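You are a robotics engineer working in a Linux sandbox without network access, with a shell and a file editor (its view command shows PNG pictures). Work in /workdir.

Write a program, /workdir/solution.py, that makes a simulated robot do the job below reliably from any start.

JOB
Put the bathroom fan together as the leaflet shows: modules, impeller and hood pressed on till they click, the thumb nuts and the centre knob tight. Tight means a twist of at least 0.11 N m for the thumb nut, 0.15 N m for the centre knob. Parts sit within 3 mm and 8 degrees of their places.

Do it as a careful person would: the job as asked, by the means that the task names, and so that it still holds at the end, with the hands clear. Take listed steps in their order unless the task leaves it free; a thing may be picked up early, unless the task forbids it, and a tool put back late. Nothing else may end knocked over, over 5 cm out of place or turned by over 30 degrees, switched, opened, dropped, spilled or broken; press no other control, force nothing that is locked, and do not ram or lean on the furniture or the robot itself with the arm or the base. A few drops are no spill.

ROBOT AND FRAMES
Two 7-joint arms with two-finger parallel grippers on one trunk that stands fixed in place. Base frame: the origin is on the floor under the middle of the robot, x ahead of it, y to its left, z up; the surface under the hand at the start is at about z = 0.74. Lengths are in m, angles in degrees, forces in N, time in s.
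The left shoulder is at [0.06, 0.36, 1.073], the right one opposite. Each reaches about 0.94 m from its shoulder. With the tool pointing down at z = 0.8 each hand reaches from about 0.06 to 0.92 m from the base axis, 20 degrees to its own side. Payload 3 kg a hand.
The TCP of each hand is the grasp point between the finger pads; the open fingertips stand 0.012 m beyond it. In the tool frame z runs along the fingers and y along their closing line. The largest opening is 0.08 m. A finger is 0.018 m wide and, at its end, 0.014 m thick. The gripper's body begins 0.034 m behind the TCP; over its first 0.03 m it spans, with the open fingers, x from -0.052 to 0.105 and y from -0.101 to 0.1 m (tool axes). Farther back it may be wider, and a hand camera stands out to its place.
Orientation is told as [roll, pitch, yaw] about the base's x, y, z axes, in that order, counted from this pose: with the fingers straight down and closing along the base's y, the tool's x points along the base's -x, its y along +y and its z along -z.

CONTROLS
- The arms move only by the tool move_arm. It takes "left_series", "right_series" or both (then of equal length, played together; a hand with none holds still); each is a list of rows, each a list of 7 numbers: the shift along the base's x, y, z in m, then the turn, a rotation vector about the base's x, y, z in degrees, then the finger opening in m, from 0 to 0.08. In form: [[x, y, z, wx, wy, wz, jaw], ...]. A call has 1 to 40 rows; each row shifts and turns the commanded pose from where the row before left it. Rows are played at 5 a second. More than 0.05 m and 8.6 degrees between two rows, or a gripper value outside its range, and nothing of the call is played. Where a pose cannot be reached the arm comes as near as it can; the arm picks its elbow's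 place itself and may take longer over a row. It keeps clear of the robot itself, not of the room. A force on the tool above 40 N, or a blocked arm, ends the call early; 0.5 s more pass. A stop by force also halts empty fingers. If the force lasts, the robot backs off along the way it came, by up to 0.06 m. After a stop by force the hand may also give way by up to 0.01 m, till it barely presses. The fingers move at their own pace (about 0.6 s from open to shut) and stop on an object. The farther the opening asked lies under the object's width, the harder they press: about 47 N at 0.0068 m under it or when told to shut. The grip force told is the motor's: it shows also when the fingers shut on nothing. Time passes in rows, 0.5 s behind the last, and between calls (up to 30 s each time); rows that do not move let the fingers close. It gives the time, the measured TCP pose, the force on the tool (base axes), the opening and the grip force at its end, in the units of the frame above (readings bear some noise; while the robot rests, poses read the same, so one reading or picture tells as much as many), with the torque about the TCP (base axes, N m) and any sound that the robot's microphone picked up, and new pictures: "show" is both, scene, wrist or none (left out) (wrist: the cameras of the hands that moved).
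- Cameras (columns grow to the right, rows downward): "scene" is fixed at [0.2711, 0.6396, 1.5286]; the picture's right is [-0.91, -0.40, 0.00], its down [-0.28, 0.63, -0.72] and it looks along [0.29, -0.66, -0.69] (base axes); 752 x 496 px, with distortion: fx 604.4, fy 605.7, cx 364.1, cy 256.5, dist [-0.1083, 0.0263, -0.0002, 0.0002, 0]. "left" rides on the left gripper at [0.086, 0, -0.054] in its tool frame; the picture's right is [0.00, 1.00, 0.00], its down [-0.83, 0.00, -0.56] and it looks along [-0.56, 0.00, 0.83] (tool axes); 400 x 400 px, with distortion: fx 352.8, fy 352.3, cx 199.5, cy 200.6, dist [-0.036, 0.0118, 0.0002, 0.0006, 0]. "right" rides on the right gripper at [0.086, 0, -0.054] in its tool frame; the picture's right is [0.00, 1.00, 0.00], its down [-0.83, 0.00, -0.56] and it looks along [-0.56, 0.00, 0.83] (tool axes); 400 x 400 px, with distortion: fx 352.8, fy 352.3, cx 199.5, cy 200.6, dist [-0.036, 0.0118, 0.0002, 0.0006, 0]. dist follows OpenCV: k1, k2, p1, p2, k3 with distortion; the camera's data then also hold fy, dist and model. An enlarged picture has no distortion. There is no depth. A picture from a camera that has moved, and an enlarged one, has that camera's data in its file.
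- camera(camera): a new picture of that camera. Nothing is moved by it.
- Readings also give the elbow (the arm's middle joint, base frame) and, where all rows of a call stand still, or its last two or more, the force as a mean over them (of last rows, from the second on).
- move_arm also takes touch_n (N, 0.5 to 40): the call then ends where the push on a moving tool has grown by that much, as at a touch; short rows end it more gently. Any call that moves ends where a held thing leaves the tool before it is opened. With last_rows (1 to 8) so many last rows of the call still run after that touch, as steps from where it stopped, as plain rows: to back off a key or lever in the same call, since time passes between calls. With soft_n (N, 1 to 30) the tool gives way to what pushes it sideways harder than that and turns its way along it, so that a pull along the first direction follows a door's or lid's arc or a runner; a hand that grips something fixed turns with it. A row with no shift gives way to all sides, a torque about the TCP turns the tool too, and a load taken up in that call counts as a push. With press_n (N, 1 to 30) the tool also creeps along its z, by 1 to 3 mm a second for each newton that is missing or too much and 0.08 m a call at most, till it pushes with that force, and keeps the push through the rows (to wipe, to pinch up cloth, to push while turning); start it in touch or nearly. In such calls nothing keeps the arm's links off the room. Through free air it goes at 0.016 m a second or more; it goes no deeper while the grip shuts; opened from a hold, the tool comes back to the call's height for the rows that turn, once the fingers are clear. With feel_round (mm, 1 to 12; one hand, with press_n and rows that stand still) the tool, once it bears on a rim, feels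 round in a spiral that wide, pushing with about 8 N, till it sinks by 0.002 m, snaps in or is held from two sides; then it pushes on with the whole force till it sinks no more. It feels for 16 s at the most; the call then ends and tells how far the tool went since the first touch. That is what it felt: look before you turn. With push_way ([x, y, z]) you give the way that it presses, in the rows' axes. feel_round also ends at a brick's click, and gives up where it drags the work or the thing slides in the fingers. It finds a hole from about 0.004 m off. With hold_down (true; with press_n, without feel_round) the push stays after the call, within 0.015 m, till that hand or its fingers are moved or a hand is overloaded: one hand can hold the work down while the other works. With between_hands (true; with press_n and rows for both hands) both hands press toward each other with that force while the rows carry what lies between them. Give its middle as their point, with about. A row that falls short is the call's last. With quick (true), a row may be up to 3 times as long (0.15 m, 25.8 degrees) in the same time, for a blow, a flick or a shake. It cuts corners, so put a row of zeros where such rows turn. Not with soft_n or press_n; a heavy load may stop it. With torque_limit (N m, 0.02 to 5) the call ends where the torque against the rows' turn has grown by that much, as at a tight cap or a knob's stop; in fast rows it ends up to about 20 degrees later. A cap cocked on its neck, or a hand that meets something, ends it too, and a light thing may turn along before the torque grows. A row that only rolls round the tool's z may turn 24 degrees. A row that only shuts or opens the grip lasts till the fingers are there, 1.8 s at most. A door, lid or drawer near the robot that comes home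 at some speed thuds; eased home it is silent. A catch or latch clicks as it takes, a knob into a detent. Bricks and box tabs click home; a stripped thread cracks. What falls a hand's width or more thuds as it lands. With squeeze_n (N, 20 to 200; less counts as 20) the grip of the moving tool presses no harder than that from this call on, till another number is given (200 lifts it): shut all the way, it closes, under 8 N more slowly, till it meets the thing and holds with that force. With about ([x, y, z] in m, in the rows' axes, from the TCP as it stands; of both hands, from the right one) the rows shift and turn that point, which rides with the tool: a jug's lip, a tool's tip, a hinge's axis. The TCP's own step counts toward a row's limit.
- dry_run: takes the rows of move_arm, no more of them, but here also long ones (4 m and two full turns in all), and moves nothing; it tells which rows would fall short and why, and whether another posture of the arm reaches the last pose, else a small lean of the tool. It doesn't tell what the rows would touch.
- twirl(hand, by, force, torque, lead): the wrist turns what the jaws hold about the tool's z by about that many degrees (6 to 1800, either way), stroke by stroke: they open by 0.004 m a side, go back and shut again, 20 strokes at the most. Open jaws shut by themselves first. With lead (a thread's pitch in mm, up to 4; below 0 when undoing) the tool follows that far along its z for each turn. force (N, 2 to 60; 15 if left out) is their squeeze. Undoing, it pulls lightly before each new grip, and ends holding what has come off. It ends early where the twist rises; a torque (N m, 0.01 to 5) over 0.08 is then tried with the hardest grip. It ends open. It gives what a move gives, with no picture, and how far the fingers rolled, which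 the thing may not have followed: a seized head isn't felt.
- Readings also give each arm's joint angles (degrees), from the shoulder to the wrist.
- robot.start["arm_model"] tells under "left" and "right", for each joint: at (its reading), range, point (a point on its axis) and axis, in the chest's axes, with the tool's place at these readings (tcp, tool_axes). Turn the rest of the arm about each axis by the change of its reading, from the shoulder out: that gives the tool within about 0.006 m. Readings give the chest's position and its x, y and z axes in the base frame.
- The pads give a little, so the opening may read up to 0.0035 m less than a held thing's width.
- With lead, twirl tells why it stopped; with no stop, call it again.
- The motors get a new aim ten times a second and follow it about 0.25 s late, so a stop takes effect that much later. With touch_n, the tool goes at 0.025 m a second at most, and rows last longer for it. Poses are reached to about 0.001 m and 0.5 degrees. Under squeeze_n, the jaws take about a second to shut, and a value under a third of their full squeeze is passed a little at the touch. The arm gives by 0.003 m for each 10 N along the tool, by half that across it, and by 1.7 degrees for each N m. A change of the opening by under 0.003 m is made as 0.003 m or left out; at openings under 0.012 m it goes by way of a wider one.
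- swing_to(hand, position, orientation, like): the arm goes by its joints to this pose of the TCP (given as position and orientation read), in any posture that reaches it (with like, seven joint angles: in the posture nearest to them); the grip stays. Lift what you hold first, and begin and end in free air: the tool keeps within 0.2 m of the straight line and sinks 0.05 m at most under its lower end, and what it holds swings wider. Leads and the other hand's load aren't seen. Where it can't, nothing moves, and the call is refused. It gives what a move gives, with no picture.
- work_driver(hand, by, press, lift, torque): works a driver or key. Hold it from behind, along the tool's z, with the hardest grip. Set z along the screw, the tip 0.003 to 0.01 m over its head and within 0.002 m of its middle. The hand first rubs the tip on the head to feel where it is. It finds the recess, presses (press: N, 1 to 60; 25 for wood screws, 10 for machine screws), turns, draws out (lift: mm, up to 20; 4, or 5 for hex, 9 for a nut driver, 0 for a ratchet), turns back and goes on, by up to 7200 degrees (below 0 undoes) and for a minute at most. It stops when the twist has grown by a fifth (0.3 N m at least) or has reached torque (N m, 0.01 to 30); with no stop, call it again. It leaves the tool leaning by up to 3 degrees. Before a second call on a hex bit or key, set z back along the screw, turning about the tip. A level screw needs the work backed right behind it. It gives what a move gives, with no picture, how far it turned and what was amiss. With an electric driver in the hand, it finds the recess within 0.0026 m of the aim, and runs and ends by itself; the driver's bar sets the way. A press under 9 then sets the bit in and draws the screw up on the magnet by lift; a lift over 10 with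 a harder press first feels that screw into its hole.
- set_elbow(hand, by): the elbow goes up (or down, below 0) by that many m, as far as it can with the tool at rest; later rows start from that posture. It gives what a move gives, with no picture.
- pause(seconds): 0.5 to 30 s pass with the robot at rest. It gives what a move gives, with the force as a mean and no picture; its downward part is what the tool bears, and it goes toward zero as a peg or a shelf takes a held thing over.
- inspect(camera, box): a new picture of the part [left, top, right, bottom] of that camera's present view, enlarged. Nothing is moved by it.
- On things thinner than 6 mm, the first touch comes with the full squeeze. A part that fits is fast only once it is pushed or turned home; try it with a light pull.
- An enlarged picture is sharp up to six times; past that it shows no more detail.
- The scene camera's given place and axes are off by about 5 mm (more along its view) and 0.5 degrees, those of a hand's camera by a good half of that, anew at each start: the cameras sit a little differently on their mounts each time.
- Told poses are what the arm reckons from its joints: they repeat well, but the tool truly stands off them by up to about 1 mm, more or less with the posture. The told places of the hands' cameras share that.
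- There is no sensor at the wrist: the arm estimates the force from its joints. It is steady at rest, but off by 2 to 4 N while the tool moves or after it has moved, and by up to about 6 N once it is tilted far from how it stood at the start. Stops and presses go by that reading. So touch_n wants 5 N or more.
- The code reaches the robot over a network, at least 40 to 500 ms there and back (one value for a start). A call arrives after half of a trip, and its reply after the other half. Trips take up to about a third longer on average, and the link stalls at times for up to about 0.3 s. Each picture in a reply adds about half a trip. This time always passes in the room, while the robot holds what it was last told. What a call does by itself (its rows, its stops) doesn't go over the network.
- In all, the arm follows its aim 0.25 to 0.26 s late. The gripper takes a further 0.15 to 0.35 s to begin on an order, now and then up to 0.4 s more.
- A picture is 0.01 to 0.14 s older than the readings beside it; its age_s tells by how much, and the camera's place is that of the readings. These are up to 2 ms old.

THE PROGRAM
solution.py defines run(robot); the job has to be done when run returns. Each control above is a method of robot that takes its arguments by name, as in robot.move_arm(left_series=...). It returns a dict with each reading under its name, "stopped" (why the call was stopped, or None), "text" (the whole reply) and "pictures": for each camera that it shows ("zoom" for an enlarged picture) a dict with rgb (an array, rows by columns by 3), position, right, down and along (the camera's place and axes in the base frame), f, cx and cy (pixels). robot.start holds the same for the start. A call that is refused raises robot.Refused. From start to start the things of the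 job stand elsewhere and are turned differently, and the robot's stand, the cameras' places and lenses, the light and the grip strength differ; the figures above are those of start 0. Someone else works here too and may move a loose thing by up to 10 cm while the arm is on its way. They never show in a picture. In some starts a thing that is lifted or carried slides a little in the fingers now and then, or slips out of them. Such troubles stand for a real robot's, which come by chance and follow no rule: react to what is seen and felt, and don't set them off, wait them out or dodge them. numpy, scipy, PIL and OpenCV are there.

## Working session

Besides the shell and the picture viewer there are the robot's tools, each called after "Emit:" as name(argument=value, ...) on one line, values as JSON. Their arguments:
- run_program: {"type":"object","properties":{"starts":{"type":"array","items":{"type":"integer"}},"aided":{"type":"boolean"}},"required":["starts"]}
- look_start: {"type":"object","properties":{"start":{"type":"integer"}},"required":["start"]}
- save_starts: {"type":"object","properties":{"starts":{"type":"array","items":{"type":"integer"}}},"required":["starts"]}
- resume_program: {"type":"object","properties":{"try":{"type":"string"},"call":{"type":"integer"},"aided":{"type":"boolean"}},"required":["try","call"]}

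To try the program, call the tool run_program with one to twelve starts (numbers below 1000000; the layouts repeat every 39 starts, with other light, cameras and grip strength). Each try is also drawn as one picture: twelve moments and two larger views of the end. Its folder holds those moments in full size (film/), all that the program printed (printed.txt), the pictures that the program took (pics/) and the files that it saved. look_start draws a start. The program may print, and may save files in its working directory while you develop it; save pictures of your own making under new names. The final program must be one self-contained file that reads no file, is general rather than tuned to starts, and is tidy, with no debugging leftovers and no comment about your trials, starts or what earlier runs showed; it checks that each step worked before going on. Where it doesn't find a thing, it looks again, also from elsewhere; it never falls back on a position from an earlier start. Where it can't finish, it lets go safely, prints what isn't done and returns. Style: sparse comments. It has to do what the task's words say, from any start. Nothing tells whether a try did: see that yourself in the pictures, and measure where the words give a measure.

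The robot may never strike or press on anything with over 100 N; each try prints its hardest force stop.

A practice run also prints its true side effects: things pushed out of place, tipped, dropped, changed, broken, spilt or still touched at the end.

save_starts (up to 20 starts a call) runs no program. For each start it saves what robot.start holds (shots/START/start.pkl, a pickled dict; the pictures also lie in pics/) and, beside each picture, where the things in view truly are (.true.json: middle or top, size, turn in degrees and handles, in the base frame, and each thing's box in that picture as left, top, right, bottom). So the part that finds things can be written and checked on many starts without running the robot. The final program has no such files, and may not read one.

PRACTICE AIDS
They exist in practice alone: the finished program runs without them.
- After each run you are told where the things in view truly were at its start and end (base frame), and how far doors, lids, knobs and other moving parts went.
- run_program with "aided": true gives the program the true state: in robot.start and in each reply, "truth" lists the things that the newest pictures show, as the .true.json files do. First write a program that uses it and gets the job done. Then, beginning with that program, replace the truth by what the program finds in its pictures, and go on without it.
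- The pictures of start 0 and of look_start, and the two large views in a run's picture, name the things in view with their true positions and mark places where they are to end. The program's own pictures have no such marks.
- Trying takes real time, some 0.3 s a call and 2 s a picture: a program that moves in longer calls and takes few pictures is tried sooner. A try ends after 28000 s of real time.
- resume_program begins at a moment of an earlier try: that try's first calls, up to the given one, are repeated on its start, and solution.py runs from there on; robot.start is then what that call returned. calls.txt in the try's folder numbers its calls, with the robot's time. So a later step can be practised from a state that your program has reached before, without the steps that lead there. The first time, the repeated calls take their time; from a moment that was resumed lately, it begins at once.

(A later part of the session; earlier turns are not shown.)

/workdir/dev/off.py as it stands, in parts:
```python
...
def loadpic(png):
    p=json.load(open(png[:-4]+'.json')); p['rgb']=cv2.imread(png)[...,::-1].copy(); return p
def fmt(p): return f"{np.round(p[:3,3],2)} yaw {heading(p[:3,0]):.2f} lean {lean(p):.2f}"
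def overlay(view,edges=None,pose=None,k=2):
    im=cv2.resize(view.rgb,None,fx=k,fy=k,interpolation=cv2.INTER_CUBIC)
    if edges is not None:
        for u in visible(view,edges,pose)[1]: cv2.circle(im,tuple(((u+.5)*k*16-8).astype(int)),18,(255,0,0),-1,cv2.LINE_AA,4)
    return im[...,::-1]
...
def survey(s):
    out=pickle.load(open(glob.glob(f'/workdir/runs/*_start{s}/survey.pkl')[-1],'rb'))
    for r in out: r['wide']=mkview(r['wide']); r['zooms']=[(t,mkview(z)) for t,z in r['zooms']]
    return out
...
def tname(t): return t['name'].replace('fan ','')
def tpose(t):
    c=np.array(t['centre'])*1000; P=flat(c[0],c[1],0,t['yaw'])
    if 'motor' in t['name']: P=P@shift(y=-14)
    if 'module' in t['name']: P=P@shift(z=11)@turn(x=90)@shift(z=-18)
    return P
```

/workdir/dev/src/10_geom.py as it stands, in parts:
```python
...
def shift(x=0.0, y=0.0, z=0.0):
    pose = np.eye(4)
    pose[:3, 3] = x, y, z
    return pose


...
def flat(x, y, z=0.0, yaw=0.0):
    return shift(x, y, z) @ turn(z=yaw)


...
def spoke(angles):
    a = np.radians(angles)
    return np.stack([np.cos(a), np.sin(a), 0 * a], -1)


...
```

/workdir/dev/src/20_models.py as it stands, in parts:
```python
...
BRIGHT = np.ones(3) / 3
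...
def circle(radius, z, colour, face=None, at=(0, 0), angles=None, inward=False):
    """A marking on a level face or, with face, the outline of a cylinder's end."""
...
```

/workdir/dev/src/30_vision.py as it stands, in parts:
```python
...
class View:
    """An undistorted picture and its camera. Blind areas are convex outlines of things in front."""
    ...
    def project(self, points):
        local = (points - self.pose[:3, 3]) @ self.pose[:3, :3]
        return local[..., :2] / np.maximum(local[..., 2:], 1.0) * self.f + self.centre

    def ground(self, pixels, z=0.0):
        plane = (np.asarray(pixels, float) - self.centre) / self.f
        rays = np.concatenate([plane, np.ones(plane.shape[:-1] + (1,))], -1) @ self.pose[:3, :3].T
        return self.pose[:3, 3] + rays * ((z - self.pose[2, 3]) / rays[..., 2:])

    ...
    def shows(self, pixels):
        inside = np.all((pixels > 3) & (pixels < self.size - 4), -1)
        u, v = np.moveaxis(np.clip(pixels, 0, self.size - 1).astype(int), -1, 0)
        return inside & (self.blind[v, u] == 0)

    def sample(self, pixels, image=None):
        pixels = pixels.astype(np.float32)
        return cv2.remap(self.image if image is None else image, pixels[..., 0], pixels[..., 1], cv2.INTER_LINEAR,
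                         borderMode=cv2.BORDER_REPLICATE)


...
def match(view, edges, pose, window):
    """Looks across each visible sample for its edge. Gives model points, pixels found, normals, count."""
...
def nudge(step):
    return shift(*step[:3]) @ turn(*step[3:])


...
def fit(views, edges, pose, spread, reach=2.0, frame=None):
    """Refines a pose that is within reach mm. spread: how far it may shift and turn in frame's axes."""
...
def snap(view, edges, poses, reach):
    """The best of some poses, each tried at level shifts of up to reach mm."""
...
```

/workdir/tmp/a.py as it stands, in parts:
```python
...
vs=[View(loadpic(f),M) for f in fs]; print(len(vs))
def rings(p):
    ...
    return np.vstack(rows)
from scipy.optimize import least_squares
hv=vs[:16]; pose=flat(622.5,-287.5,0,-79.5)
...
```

View /workdir/tmp/m.png

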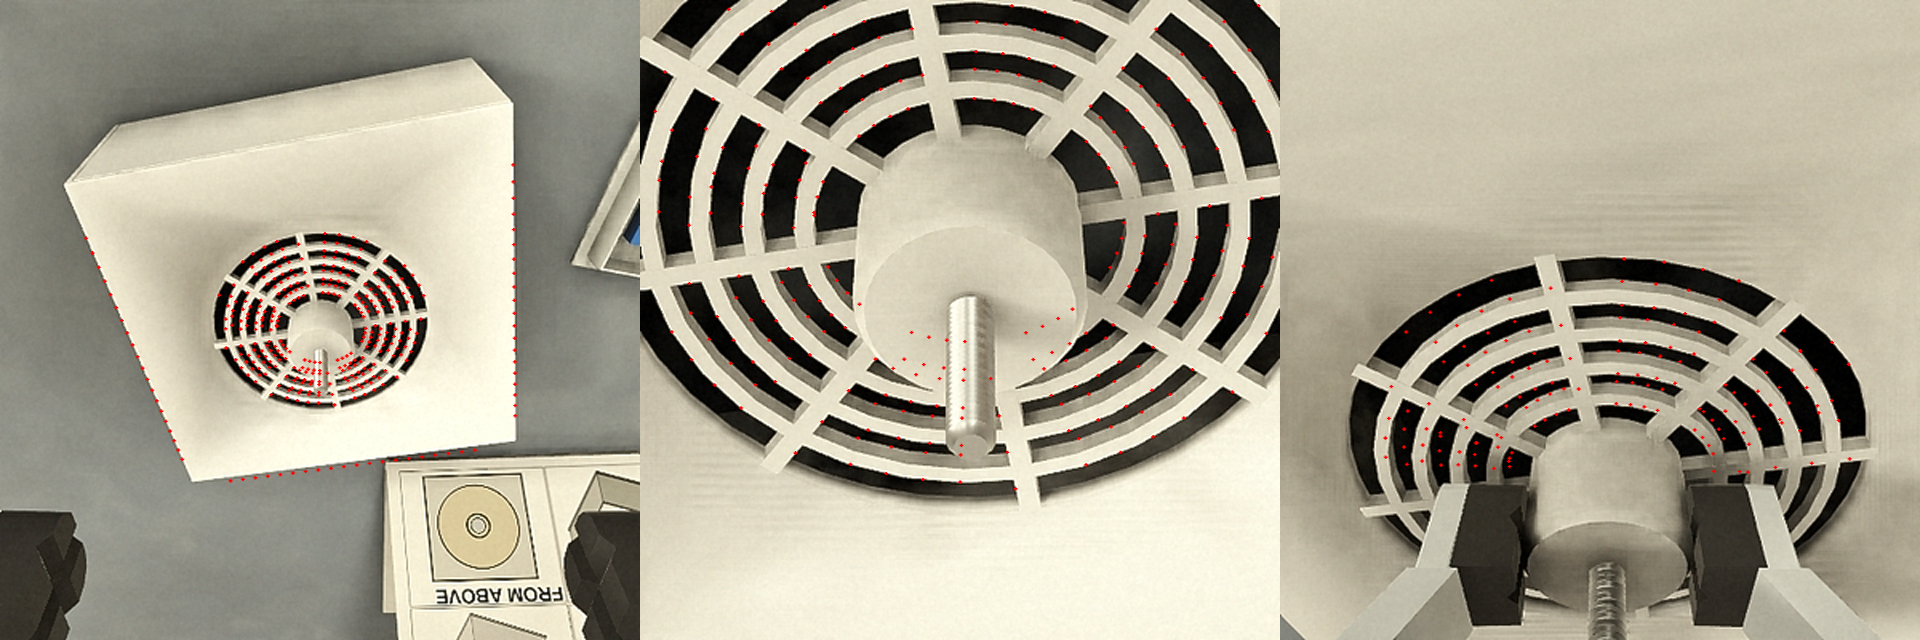

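```bash
cd /workdir; python3 - <<'EOF'
s=open('tmp/a.py').read()
s=s[:s.index('from scipy.opt')]+'''
x=np.array([22.2,2.69,6.97,78.1,75.44,49.6,77.8,3.37,78.05,177.68,77.73,177.7,0.3]); E=rings(x)[:-80]
P=flat(622.17,-287.9,0,-79.4)
for v in vs[:16]:
    f=fit([v],E,P,(2,2,2,.01,.01,1),1.5); print(fmt(f.pose),round(f.support,2),f.seen)
h=View(loadpic('/workdir/runs/022_start5/pics/191_zoom.png'),M); h.blind[295:]=1
Q=snap(h,E,[P@shift(z=z) for z in range(-8,9)],10); f=fit([h],E,Q,(3,3,3,2,2,2),1.5); print(fmt(Q),fmt(f.pose),f.support)
ims=[overlay(vs[i],E,P,1) for i in (4,9,11)]+[overlay(h,E,f.pose,1)]+[v.rgb[...,::-1] for v in vs[16:20]]
cv2.imwrite('/workdir/tmp/m.png',np.vstack([np.hstack(ims[i:i+4]) for i in (0,4)]))
'''
open('tmp/a.py','w').write(s)
EOF
python3 tmp/a.py; ls runs/025_start5/pics | grep png | tr '\n' ' '; tail -12 runs/025_start5/calls.txt
```

```text
20
[ 622.34 -287.82    0.25] yaw -79.40 lean 0.00 0.9 361
[ 622.35 -287.69    0.19] yaw -79.41 lean 0.00 0.91 310
[ 622.72 -287.92    0.19] yaw -79.42 lean 0.00 1.0 400
[ 623.19 -287.59    0.26] yaw -79.41 lean 0.00 1.0 320
[ 622.35 -287.77   -0.41] yaw -79.43 lean 0.00 0.89 361
[ 621.89 -287.76   -0.42] yaw -79.42 lean 0.00 0.91 310
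[ 621.79 -287.82   -0.2 ] yaw -79.44 lean 0.00 0.83 361
[ 621.76 -288.01   -0.11] yaw -79.43 lean 0.00 0.91 309
[ 622.12 -287.46    0.1 ] yaw -79.43 lean 0.00 0.8 343
[ 621.96 -287.58   -0.11] yaw -79.41 lean 0.00 0.87 318
[ 622.28 -287.81   -0.14] yaw -79.37 lean 0.00 0.81 343
[ 622.06 -287.98   -0.3 ] yaw -79.39 lean 0.00 0.87 318
[ 622.1  -288.04   -0.22] yaw -79.40 lean 0.00 0.81 343
[ 621.89 -288.14   -0.14] yaw -79.36 lean 0.00 0.86 319
[ 622.03 -287.96    0.24] yaw -79.39 lean 0.00 0.84 360
[ 622.08 -287.75    0.32] yaw -79.37 lean 0.00 0.92 310
[ 622.17 -288.61   -1.  ] yaw -79.40 lean 0.00 [ 621.89 -288.54   -0.19] yaw -79.40 lean 0.03 0.9865771812080537
000_left.png 000_right.png 000_scene.png 005_zoom.png 007_zoom.png 009_zoom.png 012_zoom.png 014_zoom.png 015_zoom.png 018_zoom.png 019_zoom.png 021_zoom.png 022_zoom.png 025_zoom.png 026_zoom.png 028_zoom.png 029_zoom.png 032_zoom.png 033_zoom.png 035_zoom.png 036_zoom.png 039_zoom.png 040_zoom.png 042_zoom.png 045_zoom.png 047_zoom.png 050_zoom.png 33 40.7 s inspect
34 40.8 s inspect
35 43.9 s move_arm
36 44.0 s inspect
37 46.8 s move_arm
38 46.8 s inspect
39 51.4 s move_arm
40 51.4 s inspect
41 55.6 s move_arm
42 55.6 s inspect
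43 57.6 s move_arm
44 63.1 s move_arm
```

View /workdir/tmp/m.png

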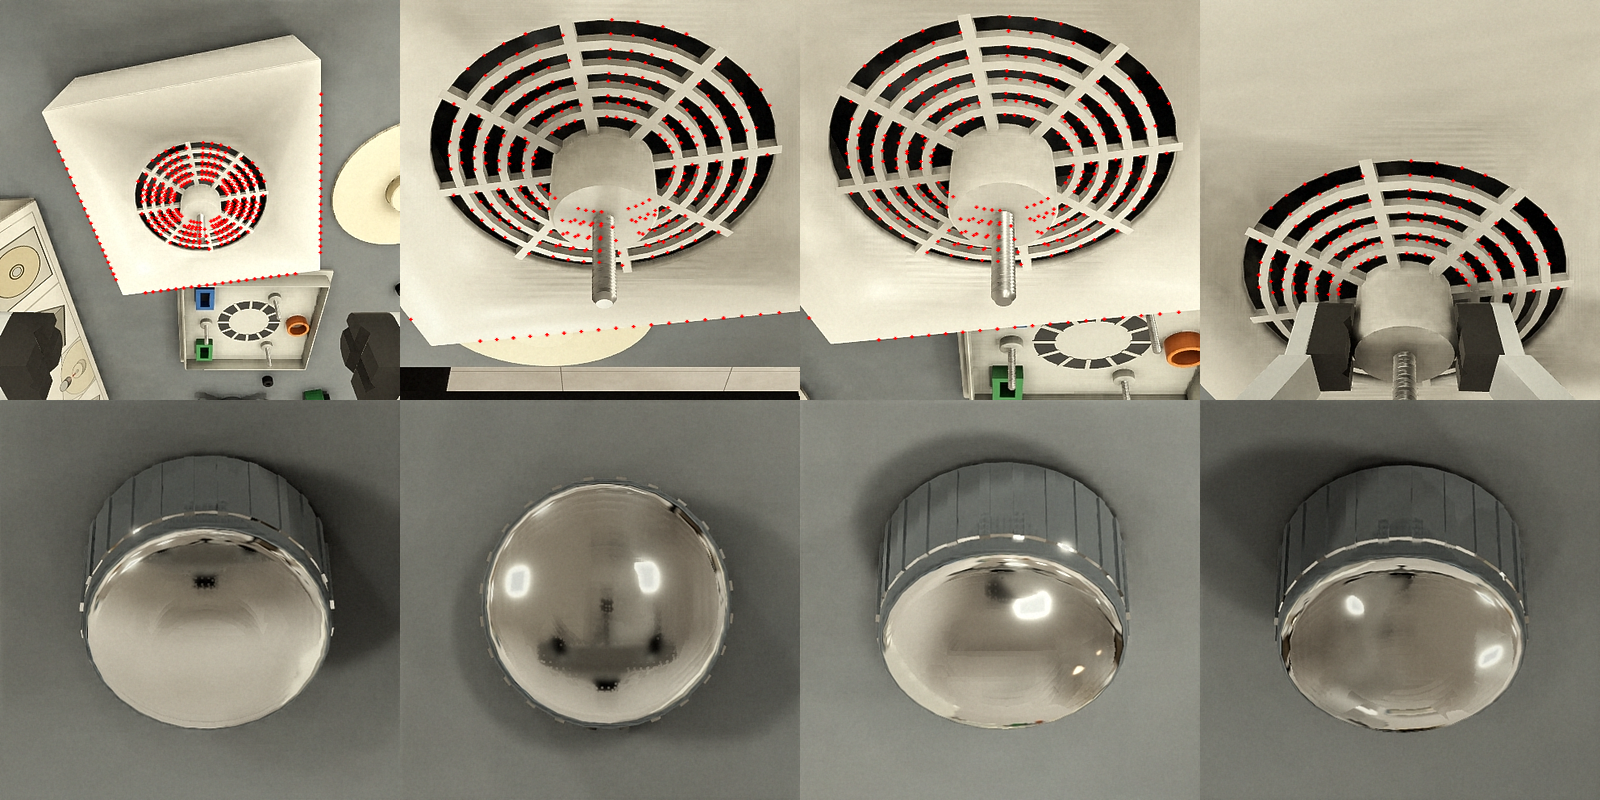

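```bash
cd /workdir; cat > tmp/a.py <<'EOF'
exec(open('/workdir/dev/off.py').read())
M=nudge(np.array([-1.19,.13,.11,-.42,-.17,-.1]))
vs=[View(loadpic(f),M) for f in sorted(glob.glob('/workdir/runs/025_start5/pics/*_zoom.png'))[20:]]
from scipy.optimize import least_squares
x=np.array([12.,16,475.3,-457.5])
for it in range(5):
    E=circle(x[0],x[1],BRIGHT); obs=[(v,*match(v,E,shift(*x[2:]),12 if it<3 else 5)[:3]) for v in vs]
    def res(y): return np.concatenate([np.sum((v.project(p*(y[0]/x[0],y[0]/x[0],y[1]/x[1])+(*y[2:],0))-pix)*nm,1)/9 for v,p,pix,nm in obs])
    r=least_squares(res,x,loss='cauchy',f_scale=.2); x=r.x
print(x,np.median(abs(r.fun)))
B=np.array([[1/3,1/3,1/3],[1,0,-1],[-.5,1,-.5]])
probe={'rubber bush':[(0,5,8)],'thumb nut':[(3,8,10)],'capacitor':[(0,6,17),(6,9,28)],'timer module':[(0,9,20)],'humidity module':[(0,9,20)],'impeller':[(5,30,18)],'motor':[(7,17,35),(28,45,12)],'centre knob':[(0,9,16)],'front disc':[(28,62,3)],'filter mat':[(32,50,4),(0,20,12)],'hood':[(24,45,78),(56,82,78)],'back plate':[(0,20,4),(29,37,4),(43,50,4)]}
S={}
for s in [0,1,2,3,4,6,7,8,9,10,11,12]:
    for r in survey(s):
        v=r['wide']; F=np.log(v.image+12)
        pix=np.stack(np.meshgrid(np.arange(400),np.arange(400)),-1); G=v.ground(pix)
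        m=(G[...,0]>545)&(abs(G[...,1])<600)&(v.blind==0); f=F[m]; l=f.mean(1); lo,hi=np.percentile(l,(10,45)); tab=np.median(f[(l>lo)&(l<hi)],0)
        F=(F-tab)@B.T
        for t,z in r['zooms']:
            n=tname(t); P=tpose(t); c=np.array(t['centre'])*1000 if 'module' in n else P[:3,3]
            for k,(a,b,h) in enumerate(probe[n]):
                pts=np.vstack([spoke(np.arange(0,360,15))*q for q in np.linspace(a,b,4)])+(c[0],c[1],h); u=v.project(pts)
                if v.shows(u).all(): S.setdefault((n,k),[]).append(np.median(v.sample(u[None],F.astype(np.float32))[0],0))
for k,q in S.items(): q=np.array(q); print(k,len(q),np.median(q,0),np.percentile(q,3,0),np.percentile(q,97,0))
EOF
python3 tmp/a.py
```

```text
[  12.54   14.62  475.14 -457.  ] 0.1194722552068995
('rubber bush', 0) 73 [-1.17  0.08 -0.01] [-1.63 -0.   -0.03] [-0.5   0.13  0.01]
('impeller', 0) 17 [-0.1  -0.69  0.38] [-0.37 -0.72  0.37] [-0.05 -0.66  0.4 ]
('back plate', 0) 26 [0.55 0.07 0.  ] [ 0.43  0.04 -0.01] [0.73 0.11 0.01]
('back plate', 1) 22 [-0.04  0.08  0.  ] [-0.4   0.05 -0.01] [0.21 0.1  0.01]
('motor', 0) 19 [ 0.15  0.08 -0.01] [-0.    0.05 -0.02] [ 0.31  0.09 -0.  ]
('motor', 1) 16 [-0.01 -0.   -0.01] [-0.22 -0.02 -0.01] [ 0.1   0.01 -0.  ]
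('capacitor', 0) 23 [-0.15  0.97  0.02] [-0.67  0.19 -0.02] [0.1  1.49 0.09]
('capacitor', 1) 23 [-0.14  0.72 -0.01] [-0.36  0.42 -0.04] [0.17 0.9  0.02]
('thumb nut', 0) 65 [-0.06  0.89  0.24] [-0.27  0.46  0.1 ] [0.29 1.02 0.25]
('timer module', 0) 22 [-0.06 -0.08  0.54] [-0.27 -0.11  0.45] [ 0.08 -0.05  0.59]
('filter mat', 0) 13 [ 0.31 -0.18  0.01] [ 0.26 -0.22  0.01] [ 0.35 -0.16  0.02]
('filter mat', 1) 13 [-0.76 -0.02 -0.  ] [-1.14 -0.03 -0.01] [-0.56  0.01  0.  ]
('front disc', 0) 19 [0.55 0.19 0.03] [0.41 0.12 0.02] [0.61 0.21 0.04]
('hood', 0) 12 [0.29 0.07 0.  ] [ 0.19  0.04 -0.01] [0.35 0.12 0.01]
('hood', 1) 7 [ 0.54  0.06 -0.  ] [ 0.49  0.04 -0.02] [0.6  0.07 0.  ]
('centre knob', 0) 17 [ 0.17  0.09 -0.01] [-0.02  0.06 -0.01] [0.4  0.12 0.  ]
('back plate', 2) 18 [0.47 0.07 0.  ] [ 0.35  0.05 -0.01] [0.69 0.11 0.01]
('humidity module', 0) 18 [ 0.   -0.85  0.02] [-0.21 -0.92 -0.01] [ 0.16 -0.64  0.05]
```

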